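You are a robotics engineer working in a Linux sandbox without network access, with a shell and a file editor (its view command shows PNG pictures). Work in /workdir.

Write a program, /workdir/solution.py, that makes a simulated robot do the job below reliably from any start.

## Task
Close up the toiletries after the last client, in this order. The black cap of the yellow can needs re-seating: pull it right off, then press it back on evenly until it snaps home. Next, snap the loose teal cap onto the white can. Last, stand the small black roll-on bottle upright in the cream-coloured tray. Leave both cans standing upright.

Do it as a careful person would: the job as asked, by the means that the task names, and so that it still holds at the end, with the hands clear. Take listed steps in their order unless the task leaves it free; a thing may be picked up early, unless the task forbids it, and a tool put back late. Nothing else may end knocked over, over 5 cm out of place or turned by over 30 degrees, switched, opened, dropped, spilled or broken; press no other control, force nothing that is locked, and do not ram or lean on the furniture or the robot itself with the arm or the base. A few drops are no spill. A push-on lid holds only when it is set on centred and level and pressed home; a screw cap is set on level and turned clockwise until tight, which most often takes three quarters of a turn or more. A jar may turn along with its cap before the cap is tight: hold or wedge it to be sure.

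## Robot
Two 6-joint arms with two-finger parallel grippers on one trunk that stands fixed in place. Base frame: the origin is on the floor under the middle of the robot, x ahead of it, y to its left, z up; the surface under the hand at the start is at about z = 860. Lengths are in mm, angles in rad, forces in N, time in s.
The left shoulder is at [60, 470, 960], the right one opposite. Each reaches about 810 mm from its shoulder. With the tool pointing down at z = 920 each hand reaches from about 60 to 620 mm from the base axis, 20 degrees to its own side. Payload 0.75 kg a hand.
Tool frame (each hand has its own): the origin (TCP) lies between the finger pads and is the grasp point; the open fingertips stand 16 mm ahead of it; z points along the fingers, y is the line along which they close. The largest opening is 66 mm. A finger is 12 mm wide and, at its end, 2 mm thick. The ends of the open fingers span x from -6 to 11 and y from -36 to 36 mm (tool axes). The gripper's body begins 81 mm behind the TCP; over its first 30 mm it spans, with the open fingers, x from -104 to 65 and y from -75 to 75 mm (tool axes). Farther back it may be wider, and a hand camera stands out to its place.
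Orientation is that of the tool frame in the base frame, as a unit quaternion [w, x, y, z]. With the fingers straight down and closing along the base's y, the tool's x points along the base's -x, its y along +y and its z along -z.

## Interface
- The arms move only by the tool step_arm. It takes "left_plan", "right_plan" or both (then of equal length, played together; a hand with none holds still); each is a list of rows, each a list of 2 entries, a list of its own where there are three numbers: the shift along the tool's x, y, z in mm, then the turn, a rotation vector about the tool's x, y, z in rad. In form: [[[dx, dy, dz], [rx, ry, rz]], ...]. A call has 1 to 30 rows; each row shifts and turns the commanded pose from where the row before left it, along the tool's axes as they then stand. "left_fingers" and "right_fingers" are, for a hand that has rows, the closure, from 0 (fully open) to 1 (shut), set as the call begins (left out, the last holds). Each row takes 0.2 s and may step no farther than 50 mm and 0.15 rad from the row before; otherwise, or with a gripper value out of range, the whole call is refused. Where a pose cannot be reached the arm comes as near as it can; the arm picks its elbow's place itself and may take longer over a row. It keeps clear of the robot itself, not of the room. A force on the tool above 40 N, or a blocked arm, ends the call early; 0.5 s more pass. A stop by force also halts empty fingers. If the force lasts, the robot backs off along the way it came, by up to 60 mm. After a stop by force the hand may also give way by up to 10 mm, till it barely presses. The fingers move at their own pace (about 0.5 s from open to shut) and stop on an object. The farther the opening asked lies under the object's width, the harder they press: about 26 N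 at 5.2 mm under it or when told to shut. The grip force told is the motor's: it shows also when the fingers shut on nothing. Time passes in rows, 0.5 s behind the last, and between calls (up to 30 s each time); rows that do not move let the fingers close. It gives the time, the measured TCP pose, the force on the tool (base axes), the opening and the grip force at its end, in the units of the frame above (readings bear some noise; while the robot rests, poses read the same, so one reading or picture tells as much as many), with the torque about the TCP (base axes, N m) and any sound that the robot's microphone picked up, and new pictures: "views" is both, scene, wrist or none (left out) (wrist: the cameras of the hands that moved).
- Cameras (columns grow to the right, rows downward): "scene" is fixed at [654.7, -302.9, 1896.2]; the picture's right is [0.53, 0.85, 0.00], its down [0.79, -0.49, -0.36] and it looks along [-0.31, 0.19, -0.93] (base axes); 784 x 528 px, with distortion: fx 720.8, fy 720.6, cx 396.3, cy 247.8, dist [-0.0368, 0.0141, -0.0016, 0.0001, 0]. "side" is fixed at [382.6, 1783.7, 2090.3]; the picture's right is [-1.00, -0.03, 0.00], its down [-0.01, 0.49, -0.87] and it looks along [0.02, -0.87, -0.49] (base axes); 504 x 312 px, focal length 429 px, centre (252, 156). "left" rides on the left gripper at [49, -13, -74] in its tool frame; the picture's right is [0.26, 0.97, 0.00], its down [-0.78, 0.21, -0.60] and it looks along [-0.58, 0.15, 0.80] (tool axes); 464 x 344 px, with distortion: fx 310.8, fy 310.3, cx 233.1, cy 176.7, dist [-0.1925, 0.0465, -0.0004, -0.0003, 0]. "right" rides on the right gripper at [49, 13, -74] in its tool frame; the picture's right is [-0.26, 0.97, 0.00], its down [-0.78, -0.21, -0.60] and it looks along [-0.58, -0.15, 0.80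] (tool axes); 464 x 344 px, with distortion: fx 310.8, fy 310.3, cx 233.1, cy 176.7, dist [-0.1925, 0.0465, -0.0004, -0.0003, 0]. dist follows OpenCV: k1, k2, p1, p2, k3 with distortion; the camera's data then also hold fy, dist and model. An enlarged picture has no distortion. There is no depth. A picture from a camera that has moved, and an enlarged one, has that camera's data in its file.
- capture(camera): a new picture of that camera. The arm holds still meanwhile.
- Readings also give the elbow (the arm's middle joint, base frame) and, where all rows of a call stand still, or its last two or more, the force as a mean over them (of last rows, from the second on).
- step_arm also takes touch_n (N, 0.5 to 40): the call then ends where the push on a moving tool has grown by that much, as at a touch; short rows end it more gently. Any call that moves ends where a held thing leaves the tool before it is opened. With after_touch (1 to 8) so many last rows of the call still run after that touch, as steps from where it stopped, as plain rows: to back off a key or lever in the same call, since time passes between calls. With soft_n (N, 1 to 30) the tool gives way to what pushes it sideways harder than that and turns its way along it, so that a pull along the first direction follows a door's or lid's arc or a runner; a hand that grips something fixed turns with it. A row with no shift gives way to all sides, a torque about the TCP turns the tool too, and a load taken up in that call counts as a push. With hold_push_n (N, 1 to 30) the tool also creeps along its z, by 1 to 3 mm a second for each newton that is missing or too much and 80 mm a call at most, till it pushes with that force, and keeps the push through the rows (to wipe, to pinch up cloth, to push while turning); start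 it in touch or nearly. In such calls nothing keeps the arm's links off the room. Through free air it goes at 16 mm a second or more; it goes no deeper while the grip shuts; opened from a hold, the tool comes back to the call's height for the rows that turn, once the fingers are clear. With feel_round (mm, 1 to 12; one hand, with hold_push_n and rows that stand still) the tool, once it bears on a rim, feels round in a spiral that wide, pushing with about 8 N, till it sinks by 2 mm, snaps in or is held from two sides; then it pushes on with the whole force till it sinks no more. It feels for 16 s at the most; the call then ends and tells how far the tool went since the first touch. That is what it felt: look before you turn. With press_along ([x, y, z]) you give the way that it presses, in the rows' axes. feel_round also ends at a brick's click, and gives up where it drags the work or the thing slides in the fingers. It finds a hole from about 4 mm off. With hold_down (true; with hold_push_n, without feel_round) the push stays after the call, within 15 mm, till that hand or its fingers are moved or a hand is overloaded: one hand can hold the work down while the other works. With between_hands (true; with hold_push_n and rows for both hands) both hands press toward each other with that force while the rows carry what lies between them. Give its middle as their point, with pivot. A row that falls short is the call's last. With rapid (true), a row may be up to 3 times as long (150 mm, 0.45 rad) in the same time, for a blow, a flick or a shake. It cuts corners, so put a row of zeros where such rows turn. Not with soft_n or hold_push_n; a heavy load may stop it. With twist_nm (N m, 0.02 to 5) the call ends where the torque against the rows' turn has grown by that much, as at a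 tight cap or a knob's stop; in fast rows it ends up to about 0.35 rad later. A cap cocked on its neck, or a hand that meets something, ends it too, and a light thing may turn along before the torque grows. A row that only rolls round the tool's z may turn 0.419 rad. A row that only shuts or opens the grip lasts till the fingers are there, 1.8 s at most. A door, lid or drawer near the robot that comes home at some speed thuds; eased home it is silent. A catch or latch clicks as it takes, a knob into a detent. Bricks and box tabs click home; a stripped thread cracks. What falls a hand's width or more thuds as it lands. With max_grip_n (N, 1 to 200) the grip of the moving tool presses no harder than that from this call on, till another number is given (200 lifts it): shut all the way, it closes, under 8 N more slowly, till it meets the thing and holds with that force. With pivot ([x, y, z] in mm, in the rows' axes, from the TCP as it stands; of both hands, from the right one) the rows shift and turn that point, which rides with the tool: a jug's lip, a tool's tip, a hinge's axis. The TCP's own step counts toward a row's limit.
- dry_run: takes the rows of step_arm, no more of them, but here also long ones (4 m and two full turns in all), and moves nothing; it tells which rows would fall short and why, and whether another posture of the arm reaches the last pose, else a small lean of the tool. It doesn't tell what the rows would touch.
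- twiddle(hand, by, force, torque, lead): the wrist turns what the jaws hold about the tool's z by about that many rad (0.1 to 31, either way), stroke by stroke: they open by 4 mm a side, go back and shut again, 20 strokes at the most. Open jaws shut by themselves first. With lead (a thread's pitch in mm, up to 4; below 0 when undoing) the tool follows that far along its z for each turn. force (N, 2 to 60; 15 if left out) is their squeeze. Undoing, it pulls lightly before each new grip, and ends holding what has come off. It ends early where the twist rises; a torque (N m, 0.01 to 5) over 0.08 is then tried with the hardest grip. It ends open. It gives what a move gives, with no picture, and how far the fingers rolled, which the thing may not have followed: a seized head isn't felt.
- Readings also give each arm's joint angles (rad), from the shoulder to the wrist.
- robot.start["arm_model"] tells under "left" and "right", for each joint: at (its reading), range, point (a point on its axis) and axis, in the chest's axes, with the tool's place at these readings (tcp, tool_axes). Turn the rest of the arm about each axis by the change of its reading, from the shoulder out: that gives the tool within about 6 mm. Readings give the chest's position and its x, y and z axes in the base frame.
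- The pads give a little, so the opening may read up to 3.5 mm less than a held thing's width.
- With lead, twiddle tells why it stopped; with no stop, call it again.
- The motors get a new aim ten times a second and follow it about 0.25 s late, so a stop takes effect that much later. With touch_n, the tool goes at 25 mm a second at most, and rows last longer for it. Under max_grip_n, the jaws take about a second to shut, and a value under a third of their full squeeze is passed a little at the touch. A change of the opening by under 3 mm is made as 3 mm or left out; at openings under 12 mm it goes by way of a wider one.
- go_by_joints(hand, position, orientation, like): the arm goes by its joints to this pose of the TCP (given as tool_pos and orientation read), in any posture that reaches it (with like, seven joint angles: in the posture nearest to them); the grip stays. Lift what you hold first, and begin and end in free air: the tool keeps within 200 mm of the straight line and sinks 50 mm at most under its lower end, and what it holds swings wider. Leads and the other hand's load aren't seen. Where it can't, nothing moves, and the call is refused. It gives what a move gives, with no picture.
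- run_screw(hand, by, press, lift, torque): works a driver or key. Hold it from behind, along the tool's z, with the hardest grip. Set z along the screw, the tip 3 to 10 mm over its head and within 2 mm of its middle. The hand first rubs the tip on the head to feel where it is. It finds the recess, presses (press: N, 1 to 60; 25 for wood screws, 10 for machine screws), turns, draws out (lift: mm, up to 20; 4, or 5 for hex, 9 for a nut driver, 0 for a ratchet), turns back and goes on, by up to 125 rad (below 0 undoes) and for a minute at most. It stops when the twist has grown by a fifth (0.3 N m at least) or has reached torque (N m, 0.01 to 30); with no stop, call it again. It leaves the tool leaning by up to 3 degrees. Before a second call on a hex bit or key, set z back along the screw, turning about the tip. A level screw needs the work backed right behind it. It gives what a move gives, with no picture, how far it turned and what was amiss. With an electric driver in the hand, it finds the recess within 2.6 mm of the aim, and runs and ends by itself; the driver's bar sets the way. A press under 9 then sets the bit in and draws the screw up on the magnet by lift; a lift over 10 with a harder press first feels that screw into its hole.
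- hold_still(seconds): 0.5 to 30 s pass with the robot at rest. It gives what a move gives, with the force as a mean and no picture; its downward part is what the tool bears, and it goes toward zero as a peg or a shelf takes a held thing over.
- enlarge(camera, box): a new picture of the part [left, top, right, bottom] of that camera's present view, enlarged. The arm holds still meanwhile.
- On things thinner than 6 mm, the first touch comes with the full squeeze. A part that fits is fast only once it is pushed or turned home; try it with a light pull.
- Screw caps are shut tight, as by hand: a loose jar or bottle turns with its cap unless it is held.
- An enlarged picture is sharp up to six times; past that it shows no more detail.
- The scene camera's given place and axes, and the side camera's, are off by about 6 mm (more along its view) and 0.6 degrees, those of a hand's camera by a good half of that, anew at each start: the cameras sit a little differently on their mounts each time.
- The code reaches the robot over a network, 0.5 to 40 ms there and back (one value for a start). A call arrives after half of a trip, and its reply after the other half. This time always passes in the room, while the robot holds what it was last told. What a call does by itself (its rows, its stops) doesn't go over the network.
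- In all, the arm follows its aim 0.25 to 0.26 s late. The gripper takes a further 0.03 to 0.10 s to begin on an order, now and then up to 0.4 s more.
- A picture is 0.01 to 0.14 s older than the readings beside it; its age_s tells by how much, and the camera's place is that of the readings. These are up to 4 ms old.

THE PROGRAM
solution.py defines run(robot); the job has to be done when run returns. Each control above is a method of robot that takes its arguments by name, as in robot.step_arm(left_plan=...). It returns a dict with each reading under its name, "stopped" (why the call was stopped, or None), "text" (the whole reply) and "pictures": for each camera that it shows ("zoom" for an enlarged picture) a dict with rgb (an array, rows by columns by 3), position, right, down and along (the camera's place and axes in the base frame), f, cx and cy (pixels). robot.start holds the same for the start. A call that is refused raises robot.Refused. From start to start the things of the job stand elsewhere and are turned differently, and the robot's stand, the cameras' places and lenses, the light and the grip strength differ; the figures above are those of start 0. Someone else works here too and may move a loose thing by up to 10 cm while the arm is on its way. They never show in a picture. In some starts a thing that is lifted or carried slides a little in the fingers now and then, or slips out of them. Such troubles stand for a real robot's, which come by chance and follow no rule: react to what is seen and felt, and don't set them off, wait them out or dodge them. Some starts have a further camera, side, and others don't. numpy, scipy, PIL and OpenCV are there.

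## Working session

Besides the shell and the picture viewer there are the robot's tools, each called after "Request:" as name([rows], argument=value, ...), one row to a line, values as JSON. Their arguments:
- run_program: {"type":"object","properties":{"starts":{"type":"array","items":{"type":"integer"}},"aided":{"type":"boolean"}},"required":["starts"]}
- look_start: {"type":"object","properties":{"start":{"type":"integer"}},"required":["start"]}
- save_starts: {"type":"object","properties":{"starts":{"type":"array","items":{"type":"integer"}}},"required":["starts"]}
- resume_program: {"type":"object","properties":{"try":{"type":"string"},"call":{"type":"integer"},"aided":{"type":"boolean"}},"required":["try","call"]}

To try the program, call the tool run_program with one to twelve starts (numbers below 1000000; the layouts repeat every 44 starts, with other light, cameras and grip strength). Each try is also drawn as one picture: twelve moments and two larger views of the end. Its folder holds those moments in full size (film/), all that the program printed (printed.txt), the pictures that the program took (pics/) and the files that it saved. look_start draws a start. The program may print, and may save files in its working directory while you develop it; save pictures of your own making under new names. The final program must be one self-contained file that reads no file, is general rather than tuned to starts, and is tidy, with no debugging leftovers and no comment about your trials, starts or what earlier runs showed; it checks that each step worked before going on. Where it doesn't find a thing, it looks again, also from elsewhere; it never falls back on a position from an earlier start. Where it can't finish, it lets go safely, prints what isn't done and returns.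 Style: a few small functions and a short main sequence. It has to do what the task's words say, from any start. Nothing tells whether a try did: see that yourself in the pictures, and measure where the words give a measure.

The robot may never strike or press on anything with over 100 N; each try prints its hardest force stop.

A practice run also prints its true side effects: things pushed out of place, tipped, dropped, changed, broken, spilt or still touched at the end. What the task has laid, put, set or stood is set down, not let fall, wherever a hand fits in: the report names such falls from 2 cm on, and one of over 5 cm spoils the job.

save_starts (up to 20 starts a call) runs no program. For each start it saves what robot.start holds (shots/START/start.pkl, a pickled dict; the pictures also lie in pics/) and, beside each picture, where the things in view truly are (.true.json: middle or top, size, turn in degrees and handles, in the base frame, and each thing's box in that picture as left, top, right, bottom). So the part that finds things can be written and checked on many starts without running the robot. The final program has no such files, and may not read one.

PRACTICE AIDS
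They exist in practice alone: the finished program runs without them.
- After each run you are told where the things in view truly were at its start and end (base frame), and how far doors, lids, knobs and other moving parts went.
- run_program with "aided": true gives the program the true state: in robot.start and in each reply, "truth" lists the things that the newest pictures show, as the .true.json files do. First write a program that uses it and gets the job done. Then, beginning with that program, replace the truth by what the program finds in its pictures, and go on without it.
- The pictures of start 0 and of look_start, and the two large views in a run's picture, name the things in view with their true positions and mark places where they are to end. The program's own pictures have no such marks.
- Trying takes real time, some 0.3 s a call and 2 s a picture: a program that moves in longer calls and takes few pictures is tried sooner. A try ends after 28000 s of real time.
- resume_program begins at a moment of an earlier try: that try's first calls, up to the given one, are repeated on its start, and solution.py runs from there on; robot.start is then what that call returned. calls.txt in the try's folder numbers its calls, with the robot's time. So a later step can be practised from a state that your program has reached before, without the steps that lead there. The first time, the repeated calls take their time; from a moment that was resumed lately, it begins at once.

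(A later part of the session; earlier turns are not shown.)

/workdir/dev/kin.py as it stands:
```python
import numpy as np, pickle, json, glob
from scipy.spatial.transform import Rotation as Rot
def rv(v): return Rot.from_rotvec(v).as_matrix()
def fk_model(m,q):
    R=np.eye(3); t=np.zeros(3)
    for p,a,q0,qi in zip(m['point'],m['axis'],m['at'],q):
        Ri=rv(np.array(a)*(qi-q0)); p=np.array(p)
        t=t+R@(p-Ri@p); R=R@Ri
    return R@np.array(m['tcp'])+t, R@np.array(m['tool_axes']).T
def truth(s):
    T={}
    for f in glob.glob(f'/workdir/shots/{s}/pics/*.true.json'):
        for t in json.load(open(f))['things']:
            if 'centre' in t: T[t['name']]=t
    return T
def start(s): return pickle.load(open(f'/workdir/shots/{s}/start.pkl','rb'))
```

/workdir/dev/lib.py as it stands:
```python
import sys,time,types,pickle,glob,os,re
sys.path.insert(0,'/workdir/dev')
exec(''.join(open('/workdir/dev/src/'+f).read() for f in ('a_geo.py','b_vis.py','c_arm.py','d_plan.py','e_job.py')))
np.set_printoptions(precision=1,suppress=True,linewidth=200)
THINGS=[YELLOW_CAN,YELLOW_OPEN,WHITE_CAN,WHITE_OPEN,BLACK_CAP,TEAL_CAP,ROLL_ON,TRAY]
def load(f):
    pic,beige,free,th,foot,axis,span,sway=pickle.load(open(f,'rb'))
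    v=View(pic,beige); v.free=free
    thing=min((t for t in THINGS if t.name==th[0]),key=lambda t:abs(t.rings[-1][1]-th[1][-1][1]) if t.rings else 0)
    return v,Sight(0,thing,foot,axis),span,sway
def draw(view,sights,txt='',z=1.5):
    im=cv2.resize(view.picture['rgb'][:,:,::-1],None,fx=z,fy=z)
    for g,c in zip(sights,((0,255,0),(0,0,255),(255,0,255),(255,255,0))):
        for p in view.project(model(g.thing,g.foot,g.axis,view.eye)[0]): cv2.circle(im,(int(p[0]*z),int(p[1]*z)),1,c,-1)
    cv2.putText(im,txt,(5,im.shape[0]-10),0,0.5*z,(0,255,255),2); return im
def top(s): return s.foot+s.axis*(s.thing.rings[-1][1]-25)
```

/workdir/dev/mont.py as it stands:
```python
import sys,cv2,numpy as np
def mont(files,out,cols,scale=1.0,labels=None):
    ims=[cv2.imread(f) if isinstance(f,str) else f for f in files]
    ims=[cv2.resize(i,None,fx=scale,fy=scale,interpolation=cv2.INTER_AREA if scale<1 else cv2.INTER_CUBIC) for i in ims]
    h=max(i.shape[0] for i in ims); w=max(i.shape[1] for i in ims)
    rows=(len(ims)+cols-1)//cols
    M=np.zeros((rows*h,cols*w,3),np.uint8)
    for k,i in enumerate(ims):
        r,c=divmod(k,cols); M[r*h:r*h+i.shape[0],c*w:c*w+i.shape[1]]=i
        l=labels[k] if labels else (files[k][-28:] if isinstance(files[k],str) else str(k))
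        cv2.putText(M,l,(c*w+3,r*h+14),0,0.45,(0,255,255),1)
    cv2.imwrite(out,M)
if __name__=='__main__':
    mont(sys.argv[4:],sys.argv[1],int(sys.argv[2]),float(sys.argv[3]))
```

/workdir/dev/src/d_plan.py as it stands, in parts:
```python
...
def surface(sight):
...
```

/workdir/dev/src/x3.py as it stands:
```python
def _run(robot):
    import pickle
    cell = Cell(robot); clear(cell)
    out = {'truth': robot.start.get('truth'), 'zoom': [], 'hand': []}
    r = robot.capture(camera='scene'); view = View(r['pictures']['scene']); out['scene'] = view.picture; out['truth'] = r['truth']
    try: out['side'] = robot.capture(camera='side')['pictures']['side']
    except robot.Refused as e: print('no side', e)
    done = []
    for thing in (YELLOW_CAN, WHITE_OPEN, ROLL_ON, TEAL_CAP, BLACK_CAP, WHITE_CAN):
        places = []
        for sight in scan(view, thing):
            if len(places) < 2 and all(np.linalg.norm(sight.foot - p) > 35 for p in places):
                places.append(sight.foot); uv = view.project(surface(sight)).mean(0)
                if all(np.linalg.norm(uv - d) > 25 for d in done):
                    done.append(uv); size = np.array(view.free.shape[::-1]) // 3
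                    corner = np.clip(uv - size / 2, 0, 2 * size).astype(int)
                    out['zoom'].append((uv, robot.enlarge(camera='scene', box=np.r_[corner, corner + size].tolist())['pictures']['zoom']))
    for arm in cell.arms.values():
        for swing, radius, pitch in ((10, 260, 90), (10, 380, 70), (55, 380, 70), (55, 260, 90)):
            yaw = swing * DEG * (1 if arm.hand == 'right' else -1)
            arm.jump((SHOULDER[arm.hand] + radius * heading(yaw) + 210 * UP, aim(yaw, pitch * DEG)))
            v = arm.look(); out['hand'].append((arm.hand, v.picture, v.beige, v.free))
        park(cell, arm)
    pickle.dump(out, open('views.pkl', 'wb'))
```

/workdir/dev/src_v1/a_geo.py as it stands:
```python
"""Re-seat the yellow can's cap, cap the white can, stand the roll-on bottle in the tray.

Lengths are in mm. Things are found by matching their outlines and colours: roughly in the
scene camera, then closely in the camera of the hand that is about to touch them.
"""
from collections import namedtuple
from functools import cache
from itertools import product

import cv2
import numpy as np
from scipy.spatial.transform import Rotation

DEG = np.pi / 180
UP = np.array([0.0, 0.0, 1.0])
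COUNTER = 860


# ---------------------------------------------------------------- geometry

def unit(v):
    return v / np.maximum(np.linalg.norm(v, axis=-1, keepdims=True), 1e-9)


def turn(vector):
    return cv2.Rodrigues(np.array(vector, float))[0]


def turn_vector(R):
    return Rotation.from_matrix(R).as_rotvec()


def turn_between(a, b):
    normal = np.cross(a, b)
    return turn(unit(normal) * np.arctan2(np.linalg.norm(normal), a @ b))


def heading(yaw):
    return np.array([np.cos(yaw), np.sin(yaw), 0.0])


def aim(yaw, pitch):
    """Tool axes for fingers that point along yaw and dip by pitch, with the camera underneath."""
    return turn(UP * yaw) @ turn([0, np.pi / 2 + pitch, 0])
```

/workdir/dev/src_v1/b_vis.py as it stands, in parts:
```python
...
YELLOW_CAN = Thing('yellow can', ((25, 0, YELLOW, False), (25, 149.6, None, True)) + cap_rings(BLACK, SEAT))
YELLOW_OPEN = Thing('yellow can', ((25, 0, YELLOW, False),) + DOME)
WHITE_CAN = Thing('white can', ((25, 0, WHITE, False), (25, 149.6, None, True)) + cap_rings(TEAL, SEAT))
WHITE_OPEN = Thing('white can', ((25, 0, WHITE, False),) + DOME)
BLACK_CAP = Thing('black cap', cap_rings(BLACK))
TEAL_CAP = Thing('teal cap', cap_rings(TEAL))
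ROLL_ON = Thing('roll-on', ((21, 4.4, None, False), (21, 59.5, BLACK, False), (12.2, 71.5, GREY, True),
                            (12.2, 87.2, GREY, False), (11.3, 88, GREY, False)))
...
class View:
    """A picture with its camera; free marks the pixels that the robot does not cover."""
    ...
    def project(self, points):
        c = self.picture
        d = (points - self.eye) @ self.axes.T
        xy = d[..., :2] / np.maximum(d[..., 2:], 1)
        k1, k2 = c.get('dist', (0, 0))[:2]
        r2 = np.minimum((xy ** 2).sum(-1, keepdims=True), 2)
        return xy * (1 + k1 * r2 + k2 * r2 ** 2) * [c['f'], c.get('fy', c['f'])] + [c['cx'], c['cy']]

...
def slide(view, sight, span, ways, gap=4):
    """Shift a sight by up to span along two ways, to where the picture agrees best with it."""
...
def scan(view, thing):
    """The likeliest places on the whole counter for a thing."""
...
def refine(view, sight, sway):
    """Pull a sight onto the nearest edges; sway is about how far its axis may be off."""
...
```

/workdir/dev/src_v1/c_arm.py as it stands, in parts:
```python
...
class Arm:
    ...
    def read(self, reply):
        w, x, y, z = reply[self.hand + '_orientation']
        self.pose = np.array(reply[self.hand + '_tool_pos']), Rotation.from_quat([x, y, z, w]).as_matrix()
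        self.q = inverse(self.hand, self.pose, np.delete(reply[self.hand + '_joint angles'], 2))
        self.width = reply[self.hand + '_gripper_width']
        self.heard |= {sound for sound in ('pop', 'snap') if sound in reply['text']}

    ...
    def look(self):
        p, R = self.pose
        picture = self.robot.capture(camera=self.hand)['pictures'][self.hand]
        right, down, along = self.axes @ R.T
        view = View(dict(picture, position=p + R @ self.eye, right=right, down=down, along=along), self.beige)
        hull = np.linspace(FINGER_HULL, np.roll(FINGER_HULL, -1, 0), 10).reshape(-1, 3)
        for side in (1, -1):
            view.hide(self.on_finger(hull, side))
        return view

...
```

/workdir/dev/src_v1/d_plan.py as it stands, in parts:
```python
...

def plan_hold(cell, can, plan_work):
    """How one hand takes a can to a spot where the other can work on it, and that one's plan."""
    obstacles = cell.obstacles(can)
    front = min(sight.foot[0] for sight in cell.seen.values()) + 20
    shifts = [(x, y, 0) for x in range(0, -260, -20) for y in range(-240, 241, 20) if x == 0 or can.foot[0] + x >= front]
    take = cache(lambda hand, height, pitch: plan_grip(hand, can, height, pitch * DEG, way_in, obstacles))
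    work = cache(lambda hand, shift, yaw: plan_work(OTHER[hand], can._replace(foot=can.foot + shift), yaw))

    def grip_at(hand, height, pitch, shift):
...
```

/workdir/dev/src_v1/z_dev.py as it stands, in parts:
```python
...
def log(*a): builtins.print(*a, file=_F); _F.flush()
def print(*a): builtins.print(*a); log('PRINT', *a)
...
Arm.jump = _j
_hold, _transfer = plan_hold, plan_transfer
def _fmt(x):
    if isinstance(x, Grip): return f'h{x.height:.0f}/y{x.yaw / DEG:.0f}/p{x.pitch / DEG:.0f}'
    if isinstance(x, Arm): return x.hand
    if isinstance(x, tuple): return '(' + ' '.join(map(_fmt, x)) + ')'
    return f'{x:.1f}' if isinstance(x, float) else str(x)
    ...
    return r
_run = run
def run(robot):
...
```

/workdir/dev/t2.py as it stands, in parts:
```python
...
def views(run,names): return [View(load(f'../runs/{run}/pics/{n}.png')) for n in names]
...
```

```bash
cd /workdir; rm -rf runs/021_*; python3 - <<'E'
p='dev/src/z_dev.py'; s=open(p).read()
a=s.index("_hold, _transfer ="); b=s.index("def _fmt")
s=s[:a]+s[b:]
a=s.index("def plan_hold"); b=s.index("_run = run")
s=s[:a]+'''def _logged(f):
    def g(*a, **k):
        r = f(*a, **k)
        if not any(x.name == 'plan_spot' for x in traceback.extract_stack()): log('   PLAN', f.__name__, _fmt(r))
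        return r
    return g
plan_transfer, plan_pull, plan_slide = map(_logged, (plan_transfer, plan_pull, plan_slide))
'''+s[b:]
open(p,'w').write(s)
E
cat > dev/build.sh <<'E'
#!/bin/bash
cd /workdir/dev/src; cat a_geo.py b_vis.py c_arm.py d_plan.py e_job.py > ../../solution.py
python3 ../names.py ../../solution.py
if [ "$1" = dev ]; then cat z_dev.py >> ../../solution.py; fi
if [ -n "$2" ]; then cat $2 >> ../../solution.py; fi
cd /tmp; python3 -c "import runpy; runpy.run_path('/workdir/solution.py')" && wc -l /workdir/solution.py
E
cat > dev/names.py <<'E'
import ast,sys,builtins,symtable
src=open(sys.argv[1]).read(); top=symtable.symtable(src,'s','exec')
defined={s.get_name() for s in top.get_symbols() if s.is_assigned() or s.is_imported() or s.is_namespace()}
used=set()
def walk(t):
    for s in t.get_symbols():
        if s.is_referenced() and (s.is_global() or t is top): used.add(s.get_name())
    for c in t.get_children(): walk(c)
walk(top)
print('undefined:',sorted(used-defined-set(dir(builtins))),'unused:',sorted(defined-used-{'run'}))
E
dev/build.sh dev x3.py
```

```text
undefined: ['plan_hold'] unused: ['plan_pull', 'plan_spot']
1086 /workdir/solution.py
```

Request:
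run_program(starts=[20,42,9,23,28], aided=true)

```text
start 20: the program ran to its end; ended at 3 s after 2 calls; force stops 0; side effects: first aid door1 is still touched; picture: runs/022_start20/film.png
truly, at the start (base frame, mm): mousse can middle [663.0, 47.0, 950.0], turned -26.0 degrees; dry shampoo can middle [650.0, 158.0, 950.0], turned -116.0 degrees; roll on bottle middle [409.0, -408.0, 904.0], turned 127.0 degrees; sorting tray top [639.0, -191.0, 864.0], turned -173.0 degrees; bath sponge middle [500.0, -450.0, 876.0]; dry shampoo cap middle [490.0, 230.0, 884.0], turned -90.0 degrees; mousse cap middle [663.0, 47.0, 1035.0], turned -26.0 degrees
truly, at the end (base frame, mm): mousse can middle [663.0, 47.0, 950.0], turned -26.0 degrees; dry shampoo can middle [650.0, 158.0, 950.0], turned -116.0 degrees; roll on bottle middle [409.0, -408.0, 904.0], turned 127.0 degrees; sorting tray top [639.0, -191.0, 864.0], turned -173.0 degrees; bath sponge middle [500.0, -450.0, 876.0]
CRASH Trouble('stopped (right hand): the arm was blocked (forearm on something outside); the commanded pose is now the measured one')

start 42: the program ran to its end; ended at 24 s after 30 calls; force stops 0; side effects: none; picture: runs/022_start42/film.png
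truly, at the start (base frame, mm): mousse can middle [538.0, -118.0, 950.0], turned -84.0 degrees; dry shampoo can middle [471.0, 26.0, 950.0], turned -132.0 degrees; roll on bottle middle [397.0, -397.0, 904.0], turned -67.0 degrees; sorting tray top [364.0, -165.0, 864.0], turned -82.0 degrees; mousse cap middle [538.0, -118.0, 1035.0], turned -84.0 degrees; sorting tray middle [364.0, -165.0, 882.0], turned -82.0 degrees; dry shampoo cap middle [440.0, 180.0, 884.0], turned -90.0 degrees; bath sponge middle [450.0, -500.0, 876.0]
truly, at the end (base frame, mm): mousse can middle [538.0, -118.0, 950.0], turned -84.0 degrees; dry shampoo can middle [471.0, 26.0, 950.0], turned -132.0 degrees; roll on bottle middle [397.0, -397.0, 904.0], turned -67.0 degrees; sorting tray top [364.0, -165.0, 864.0], turned -82.0 degrees; sorting tray middle [364.0, -165.0, 882.0], turned -82.0 degrees; dry shampoo cap middle [440.0, 180.0, 884.0], turned -90.0 degrees

start 9: the program ran to its end; ended at 21 s after 30 calls; force stops 0; side effects: none; picture: runs/022_start9/film.png
truly, at the start (base frame, mm): mousse can middle [591.0, -56.0, 950.0], turned 23.0 degrees; dry shampoo can middle [472.0, 71.0, 950.0], turned -96.0 degrees; roll on bottle middle [315.0, -544.0, 904.0], turned 146.0 degrees; sorting tray top [381.0, -252.0, 864.0], turned -160.0 degrees; sorting tray middle [381.0, -252.0, 882.0], turned -160.0 degrees; dry shampoo cap middle [440.0, 180.0, 884.0], turned -90.0 degrees; mousse cap middle [591.0, -56.0, 1035.0], turned 23.0 degrees; bath sponge middle [450.0, -500.0, 876.0]
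truly, at the end (base frame, mm): mousse can middle [591.0, -56.0, 950.0], turned 23.0 degrees; dry shampoo can middle [472.0, 71.0, 950.0], turned -96.0 degrees; roll on bottle middle [315.0, -544.0, 904.0], turned 146.0 degrees; sorting tray top [381.0, -252.0, 864.0], turned -160.0 degrees; sorting tray middle [381.0, -252.0, 882.0], turned -160.0 degrees

start 23: the program ran to its end; ended at 22 s after 28 calls; force stops 0; side effects: none; picture: runs/022_start23/film.png
truly, at the start (base frame, mm): mousse can middle [611.0, -146.0, 950.0], turned -171.0 degrees; dry shampoo can middle [476.0, 54.0, 950.0], turned 43.0 degrees; roll on bottle middle [392.0, -383.0, 904.0], turned -97.0 degrees; sorting tray top [435.0, -231.0, 864.0], turned -6.0 degrees; sorting tray middle [435.0, -231.0, 882.0], turned -6.0 degrees; dry shampoo cap middle [440.0, 180.0, 884.0], turned -90.0 degrees; mousse cap middle [611.0, -146.0, 1035.0], turned -171.0 degrees; bath sponge middle [450.0, -500.0, 876.0]
truly, at the end (base frame, mm): mousse can middle [611.0, -146.0, 950.0], turned -171.0 degrees; dry shampoo can middle [476.0, 54.0, 950.0], turned 43.0 degrees; roll on bottle middle [392.0, -383.0, 904.0], turned -97.0 degrees; sorting tray top [435.0, -231.0, 864.0], turned -6.0 degrees

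start 28: the program ran to its end; ended at 23 s after 31 calls; force stops 0; side effects: none; picture: runs/022_start28/film.png
truly, at the start (base frame, mm): mousse can middle [537.0, -92.0, 950.0], turned 163.0 degrees; dry shampoo can middle [451.0, -29.0, 950.0], turned 68.0 degrees; roll on bottle middle [301.0, -357.0, 904.0], turned -172.0 degrees; sorting tray top [508.0, -268.0, 864.0], turned 163.0 degrees; mousse cap middle [537.0, -92.0, 1035.0], turned 163.0 degrees; dry shampoo cap middle [390.0, 180.0, 884.0], turned -90.0 degrees; sorting tray middle [508.0, -268.0, 882.0], turned 163.0 degrees; bath sponge middle [400.0, -500.0, 876.0]; rechargeable battery middle [630.0, 38.0, 885.0], turned -90.0 degrees; wax tin middle [620.0, 200.0, 895.0], turned -90.0 degrees; rechargeable battery middle [630.0, -26.0, 885.0], turned -90.0 degrees; rechargeable battery middle [650.0, 70.0, 885.0], turned -90.0 degrees
truly, at the end (base frame, mm): mousse can middle [537.0, -92.0, 950.0], turned 163.0 degrees; dry shampoo can middle [451.0, -29.0, 950.0], turned 68.0 degrees; roll on bottle middle [301.0, -357.0, 904.0], turned -172.0 degrees; sorting tray top [508.0, -268.0, 864.0], turned 163.0 degrees; dry shampoo cap middle [390.0, 180.0, 884.0], turned -90.0 degrees
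truly, parts that move: wax warmer dial turns from 0 (shut) to 240 (open) degrees: 0 at the start, 0 to 0 on the way, 0 at the end; water flosser switch turns from 0 (shut) to 20 (open) degrees: -0 at the start, -0 to -0 on the way, -0 at the end
```

```bash
cd /workdir; cat runs/022_start20/out.txt | head -5 | cut -c1-250; python3 - <<'E'
import sys; sys.path.insert(0,'dev')
from kin import *
import numpy as np
for s in range(60):
    st=start(s); print(s,np.round(st['right_tool_pos']).astype(int).tolist(),np.round(st['right_elbow']).astype(int).tolist()[::2],np.round(st['left_tool_pos']).astype(int).tolist(),end=' | ' if s%3<2 else '\n')
names=set()
for s in range(60):
    for f in glob.glob(f'/workdir/shots/{s}/pics/*.true.json'):
        for t in json.load(open(f))['things']:
            if 'aid' in t['name']: print(s,t)
E
python3 dev/mont.py /tmp/m.png 3 1 shots/20/pics/*side.png shots/0/pics/*side.png shots/35/pics/*side.png shots/9/pics/*side.png shots/17/pics/*side.png shots/42/pics/*side.png
```

```text
      TRUE Y(663,47,z860,t0) W(650,158,z860,t0) Ro(409,-408,z860,t0) Tc(490,230,z860,t0) Bc(663,47,z1011,t0)
  1 _j.jump                t=2 l [  60.3  217.5 1148.8] q5=1.86 F=[ -0. -11.  10.] w=65.9 e=[ 0.3 -2.5 -1.2]
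  2 _j.jump                t=3 r [ 301.7 -466.3 1131.7] q5=1.82 F=[4. 3. 8.] w=65.9 the right forearm leant on something, up to 45 N hardest press of base, trunk or arm so far: 37 N stops so far: 1 stopped (right hand): the arm was blocked (forearm o
Traceback (most recent call last):
  File "solution.py", line 1057, in run
0 [299, -470, 1038] [1, 1260] [271, 105, 1146] | 1 [299, -471, 1037] [1, 1260] [271, 103, 1146] | 2 [289, -205, 1147] [103, 1259] [300, 470, 1158]
3 [299, -470, 1038] [2, 1260] [269, 110, 1146] | 4 [297, -193, 1147] [112, 1255] [282, 72, 1146] | 5 [307, -178, 1147] [125, 1249] [300, 469, 1158]
6 [299, -470, 1037] [2, 1260] [261, 128, 1146] | 7 [285, -210, 1147] [98, 1260] [300, 470, 1158] | 8 [291, -203, 1147] [105, 1258] [282, 71, 1146]
9 [299, -190, 1147] [115, 1254] [276, 91, 1146] | 10 [281, -216, 1147] [93, 1262] [278, 85, 1146] | 11 [299, -470, 1038] [2, 1260] [271, 103, 1146]
12 [298, -192, 1147] [114, 1254] [283, 65, 1145] | 13 [300, -471, 1037] [2, 1260] [263, 123, 1146] | 14 [313, -278, 1183] [95, 1263] [300, 470, 1158]
15 [316, -273, 1148] [89, 1264] [300, 470, 1158] | 16 [292, -202, 1147] [106, 1258] [300, 470, 1158] | 17 [300, -190, 1147] [115, 1254] [279, 82, 1146]
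18 [284, -211, 1148] [98, 1260] [279, 80, 1146] | 19 [299, -471, 1037] [2, 1260] [274, 98, 1146] | 20 [299, -470, 1037] [2, 1260] [256, 137, 1146]
21 [280, -218, 1182] [102, 1259] [300, 470, 1158] | 22 [304, -182, 1169] [128, 1247] [272, 102, 1147] | 23 [303, -184, 1147] [120, 1251] [279, 82, 1147]
24 [303, -183, 1147] [120, 1251] [300, 470, 1158] | 25 [300, -190, 1147] [115, 1254] [281, 73, 1146] | 26 [300, -470, 1037] [2, 1260] [264, 121, 1146]
27 [305, -180, 1174] [131, 1245] [300, 471, 1171] | 28 [289, -205, 1147] [103, 1259] [283, 68, 1146] | 29 [286, -210, 1147] [99, 1260] [300, 470, 1158]
30 [262, -123, 1147] [122, 1240] [275, 95, 1146] | 31 [276, -90, 1146] [144, 1214] [262, 126, 1147] | 32 [299, -470, 1038] [1, 1260] [300, 470, 1158]
33 [299, -470, 1038] [1, 1260] [275, 93, 1146] | 34 [299, -469, 1038] [2, 1260] [277, 90, 1145] | 35 [299, -470, 1038] [2, 1260] [275, 93, 1146]
36 [290, -203, 1147] [105, 1258] [301, 470, 1157] | 37 [304, -182, 1147] [121, 1251] [280, 75, 1145] | 38 [310, -171, 1147] [130, 1246] [283, 68, 1145]
39 [299, -470, 1037] [2, 1260] [281, 74, 1146] | 40 [287, -208, 1147] [101, 1259] [300, 470, 1158] | 41 [299, -470, 1038] [2, 1260] [274, 98, 1147]
42 [280, -218, 1178] [99, 1260] [301, 470, 1174] | 43 [266, -115, 1146] [127, 1235] [267, 113, 1147] | 44 [299, -470, 1038] [1, 1260] [271, 106, 1146]
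45 [299, -470, 1037] [1, 1260] [268, 111, 1147] | 46 [305, -182, 1173] [130, 1246] [282, 70, 1146] | 47 [299, -470, 1038] [2, 1260] [279, 82, 1145]
48 [263, -123, 1147] [122, 1240] [275, 94, 1146] | 49 [255, -138, 1147] [112, 1248] [280, 76, 1145] | 50 [299, -470, 1037] [2, 1260] [274, 97, 1146]
51 [292, -200, 1147] [107, 1257] [300, 470, 1158] | 52 [286, -209, 1147] [99, 1260] [278, 86, 1146] | 53 [295, -198, 1147] [109, 1256] [278, 87, 1146]
54 [299, -190, 1146] [115, 1254] [300, 470, 1158] | 55 [299, -470, 1038] [2, 1260] [276, 90, 1146] | 56 [297, -193, 1168] [118, 1252] [300, 470, 1163]
57 [300, -471, 1037] [2, 1260] [267, 114, 1146] | 58 [316, -275, 1148] [88, 1264] [301, 470, 1159] | 59 [301, -185, 1148] [118, 1252] [300, 470, 1158]
```

View /tmp/m.png

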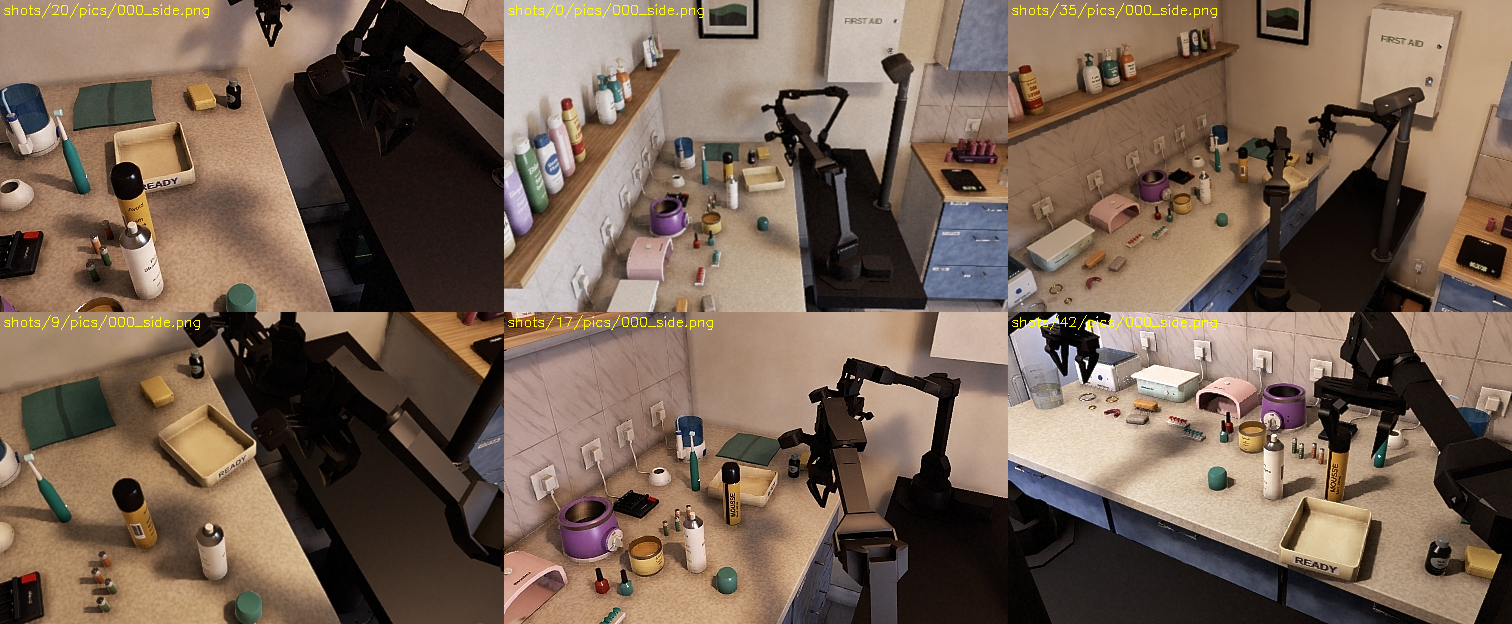

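```bash
cd /workdir; python3 - <<'E'
import sys; sys.path.insert(0,'dev')
from kin import *
import cv2
ims=[];ids=[]
for s in range(60):
    st=start(s); c=st['pictures']['side']; T=truth(s); tc=T.get('dry shampoo cap')
    if not tc: continue
    P=np.array(tc['centre'])*[1,1,0]+[-500,-750,1400]
    d=(P-c['position'])@np.array([c['right'],c['down'],c['along']]).T; uv=d[:2]/d[2]*c['f']+[c['cx'],c['cy']]
    if 60<uv[0]<450 and 15<uv[1]<250: print(s,tc['centre'][:2],np.round(c['position']),uv.round()); ids.append((s,uv))
for s,uv in ids[:6]:
    im=start(s)['pictures']['side']['rgb'][:,:,::-1]; x0=int(np.clip(uv[0]-85,0,504-170)); y0=int(np.clip(uv[1]-70,0,312-160))
    im=cv2.resize(im[y0:y0+160,x0:x0+170],None,fx=3,fy=3,interpolation=cv2.INTER_CUBIC); cv2.putText(im,f'{s} x0={x0} y0={y0}',(5,470),0,0.7,(0,255,255),2); ims.append(im)
while len(ims)<6: ims.append(ims[0]*0)
cv2.imwrite('/tmp/m.png',cv2.vconcat([cv2.hconcat(ims[:3]),cv2.hconcat(ims[3:6])]))
E
```

```text
0 [390.0, 230.0] [ 383. 1784. 2090.] [354.  60.]
1 [390.0, 230.0] [-643. 1475. 2089.] [380.  85.]
7 [490.0, 180.0] [ 576. 1462. 1908.] [336.  41.]
13 [390.0, 230.0] [-256. 1656. 2092.] [382.  69.]
23 [440.0, 180.0] [ 302. 1748. 2082.] [345.  62.]
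35 [490.0, 230.0] [-545. 1467. 2132.] [383.  87.]
48 [440.0, 180.0] [-193. 1160. 1858.] [409.  43.]
```

View /tmp/m.png

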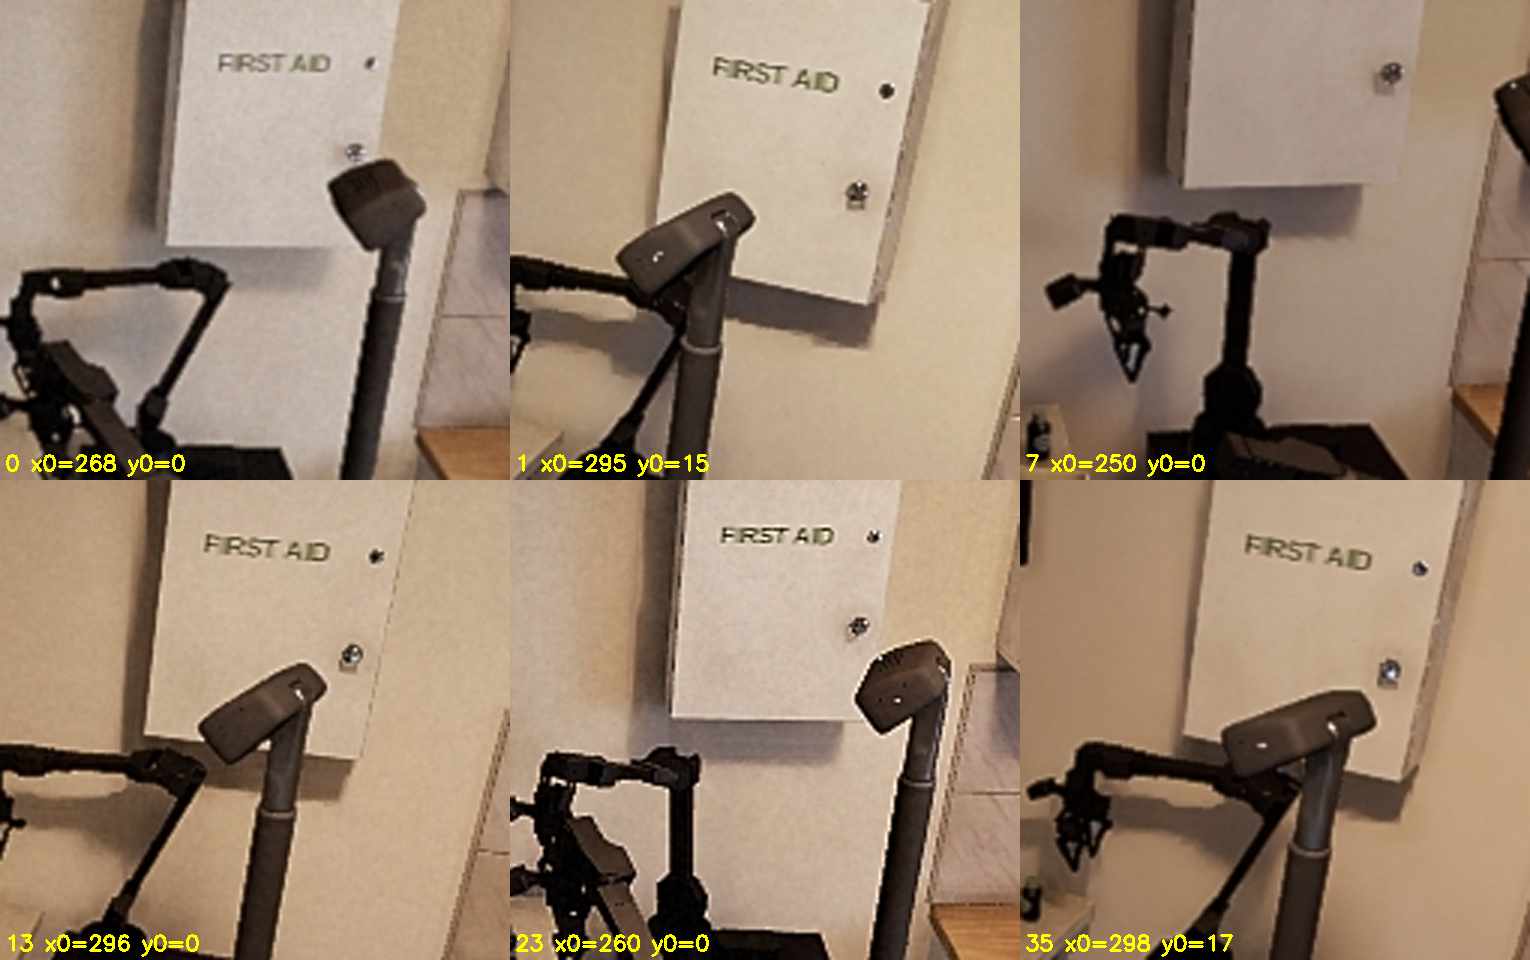

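```bash
cd /workdir; python3 - <<'E'
import sys; sys.path.insert(0,'dev')
from kin import *
O={0:(268,0),1:(295,15),7:(250,0),13:(296,0),23:(260,0),35:(298,17)}
for obs in ({0:(167,245),7:(166,187),13:(145,255),23:(162,238),35:(164,257)},{1:(359,303),7:(378,183),13:(357,278),35:(380,301)}):
    A=np.zeros((3,3)); b=np.zeros(3)
    for s,p in obs.items():
        c=start(s)['pictures']['side']; off=np.r_[np.array(truth(s)['dry shampoo cap']['centre'][:2])-[490,230],0]
        uv=np.array(O[s])+np.array(p)/3-0.33; d=np.r_[(uv-[c['cx'],c['cy']])/c['f'],1]@np.array([c['right'],c['down'],c['along']]); d/=np.linalg.norm(d)
        M=np.eye(3)-np.outer(d,d); A+=M; b+=M@(np.array(c['position'])-off)
    print('for teal at (490,230):',np.linalg.solve(A,b).round())
from collections import Counter
print(Counter(tuple(truth(s)['dry shampoo cap']['centre'][:2]) for s in range(44) if 'dry shampoo cap' in truth(s)))
for s in range(44):
    T=truth(s)
    if 'dry shampoo cap' in T and T['dry shampoo cap']['centre'][1]==230: print(s,T['dry shampoo cap']['centre'][0],T['roll on bottle']['centre'][:2],end='; ')
E
```

```text
for teal at (490,230): [ 146. -512. 1295.]
for teal at (490,230): [-205. -489. 1306.]
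Counter({(440.0, 180.0): 14, (390.0, 230.0): 7, (440.0, 230.0): 5, (390.0, 180.0): 5, (490.0, 180.0): 4, (390.0, 130.0): 3, (490.0, 230.0): 3, (440.0, 130.0): 1})
0 390.0 [465.0, -360.0]; 1 390.0 [361.0, -334.0]; 3 440.0 [484.0, -339.0]; 6 490.0 [483.0, -300.0]; 11 390.0 [320.0, -416.0]; 13 390.0 [316.0, -317.0]; 19 390.0 [313.0, -418.0]; 20 490.0 [409.0, -408.0]; 26 390.0 [276.0, -450.0]; 32 440.0 [324.0, -423.0]; 33 440.0 [380.0, -515.0]; 34 440.0 [383.0, -500.0]; 35 490.0 [410.0, -497.0]; 39 440.0 [419.0, -357.0]; 41 390.0 [390.0, -353.0]; 
```

```bash
cd /workdir; cat > dev/t13.py <<'E'
exec(open('/workdir/dev/lib.py').read())
NM={'yellow can':'mousse can','white can':'dry shampoo can','teal cap':'dry shampoo cap','roll-on':'roll on bottle','black cap':'mousse cap'}
LAB={YELLOW_CAN:'Y*',YELLOW_OPEN:'Yo',WHITE_CAN:'W*',WHITE_OPEN:'Wo',ROLL_ON:'Ro',TEAL_CAP:'Tc',BLACK_CAP:'Bc'}
for f in sorted(glob.glob('runs/022*/views.pkl')):
    o=pickle.load(open(f,'rb')); view=View(o['scene']); from kin import truth
    T=truth(int(re.search(r'start(\d+)',f)[1])); print(f, o['zoom'][0][1]['rgb'].shape, o['zoom'][0][1]['f']/view.picture['f'])
    Z=[(uv,View(p,view.beige)) for uv,p in o['zoom']]
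    for thing in LAB:
        places=[]; s=LAB[thing]
        for sight in scan(view,thing):
            if len(places)<2 and all(np.linalg.norm(sight.foot-p)>35 for p in places):
                places.append(sight.foot); uv=view.project(surface(sight)).mean(0); d,z=min(((np.linalg.norm(uv-u),z) for u,z in Z),key=lambda t:t[0])
                if d>40: continue
                a=slide(z,sight,10,np.eye(3)[:2],2); b=refine(z,a,0.003)
                err=np.linalg.norm(sight.foot[:2]-T[NM[thing.name]]['centre'][:2])
                s+=f'  | err {err:3.0f} scan {sight.score:.2f} slide {a.score:.2f} refine {b.score:.2f}'
        print(s)
E
python3 dev/t13.py
```

```text
runs/022_start23/views.pkl (527, 784, 3) 2.948334466349422
Y*  | err   8 scan 0.60 slide 0.54 refine 0.67  | err 223 scan 0.17 slide 0.11 refine 0.37
Yo  | err 229 scan 0.53 slide 0.59 refine 0.75  | err 136 scan 0.25 slide 0.19 refine 0.31
W*  | err  79 scan 0.23 slide 0.17 refine 0.30  | err 473 scan 0.22 slide 0.17 refine 0.25
Wo  | err  13 scan 0.53 slide 0.59 refine 0.75  | err 370 scan 0.26 slide 0.20 refine 0.31
Ro  | err   4 scan 0.43 slide 0.52 refine 0.64  | err 446 scan 0.25 slide 0.18 refine 0.39
Tc  | err  16 scan 0.62 slide 0.65 refine 0.65  | err 661 scan 0.25 slide 0.22 refine 0.29
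Bc  | err  35 scan 0.85 slide 0.50 refine 0.49  | err 241 scan 0.26 slide 0.20 refine 0.60
runs/022_start28/views.pkl (527, 784, 3) 2.972253052164262
Y*  | err   6 scan 0.71 slide 0.74 refine 0.73  | err 330 scan 0.12 slide 0.08 refine 0.27
Yo  | err 100 scan 0.53 slide 0.62 refine 0.78  | err 421 scan 0.21 slide 0.14 refine 0.20
W*  | err 178 scan 0.26 slide 0.17 refine 0.31  | err 412 scan 0.23 slide 0.16 refine 0.25
Wo  | err   6 scan 0.53 slide 0.62 refine 0.78  | err 488 scan 0.22 slide 0.15 refine 0.20
Ro  | err   7 scan 0.43 slide 0.55 refine 0.64  | err 361 scan 0.23 slide 0.16 refine 0.35
Tc  | err   7 scan 0.68 slide 0.68 refine 0.72  | err 658 scan 0.25 slide 0.23 refine 0.30
Bc  | err  23 scan 0.84 slide 0.53 refine 0.54  | err 575 scan 0.25 slide 0.20 refine 0.41
runs/022_start42/views.pkl (527, 784, 3) 2.960351599027492
Y*  | err  12 scan 0.61 slide 0.67 refine 0.74  | err 302 scan 0.20 slide 0.20 refine 0.30
Yo  | err 168 scan 0.42 slide 0.45 refine 0.68  | err 353 scan 0.24 slide 0.20 refine 0.31
W*  | err 101 scan 0.18 slide 0.16 refine 0.27  | err 150 scan 0.14 slide 0.16 refine 0.74
Wo  | err  13 scan 0.44 slide 0.47 refine 0.68  | err 302 scan 0.24 slide 0.20 refine 0.31
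Ro  | err  16 scan 0.67 slide 0.65 refine 0.64  | err 476 scan 0.25 slide 0.20 refine 0.37
Tc  | err  12 scan 0.57 slide 0.63 refine 0.66  | err 285 scan 0.19 slide 0.14 refine 0.49
Bc  | err  42 scan 0.90 slide 0.68 refine 0.49  | err 356 scan 0.31 slide 0.21 refine 0.37
runs/022_start9/views.pkl (527, 784, 3) 2.9517203107658156
Y*  | err   7 scan 0.65 slide 0.69 refine 0.76  | err 303 scan 0.15 slide 0.10 refine 0.38
Yo  | err 167 scan 0.36 slide 0.41 refine 0.73  | err 257 scan 0.23 slide 0.15 refine 0.36
W*  | err 546 scan 0.21 slide 0.13 refine 0.31  | err  52 scan 0.18 slide 0.12 refine 0.33
Wo  | err   8 scan 0.38 slide 0.44 refine 0.73  | err 275 scan 0.24 slide 0.16 refine 0.36
Ro  | err   7 scan 0.40 slide 0.49 refine 0.72  | err 649 scan 0.21 slide 0.13 refine 0.42
Tc  | err   9 scan 0.61 slide 0.64 refine 0.71  | err 810 scan 0.21 slide 0.21 refine 0.44
Bc  | err  17 scan 0.74 slide 0.43 refine 0.52  | err 263 scan 0.20 slide 0.12 refine 0.40
```

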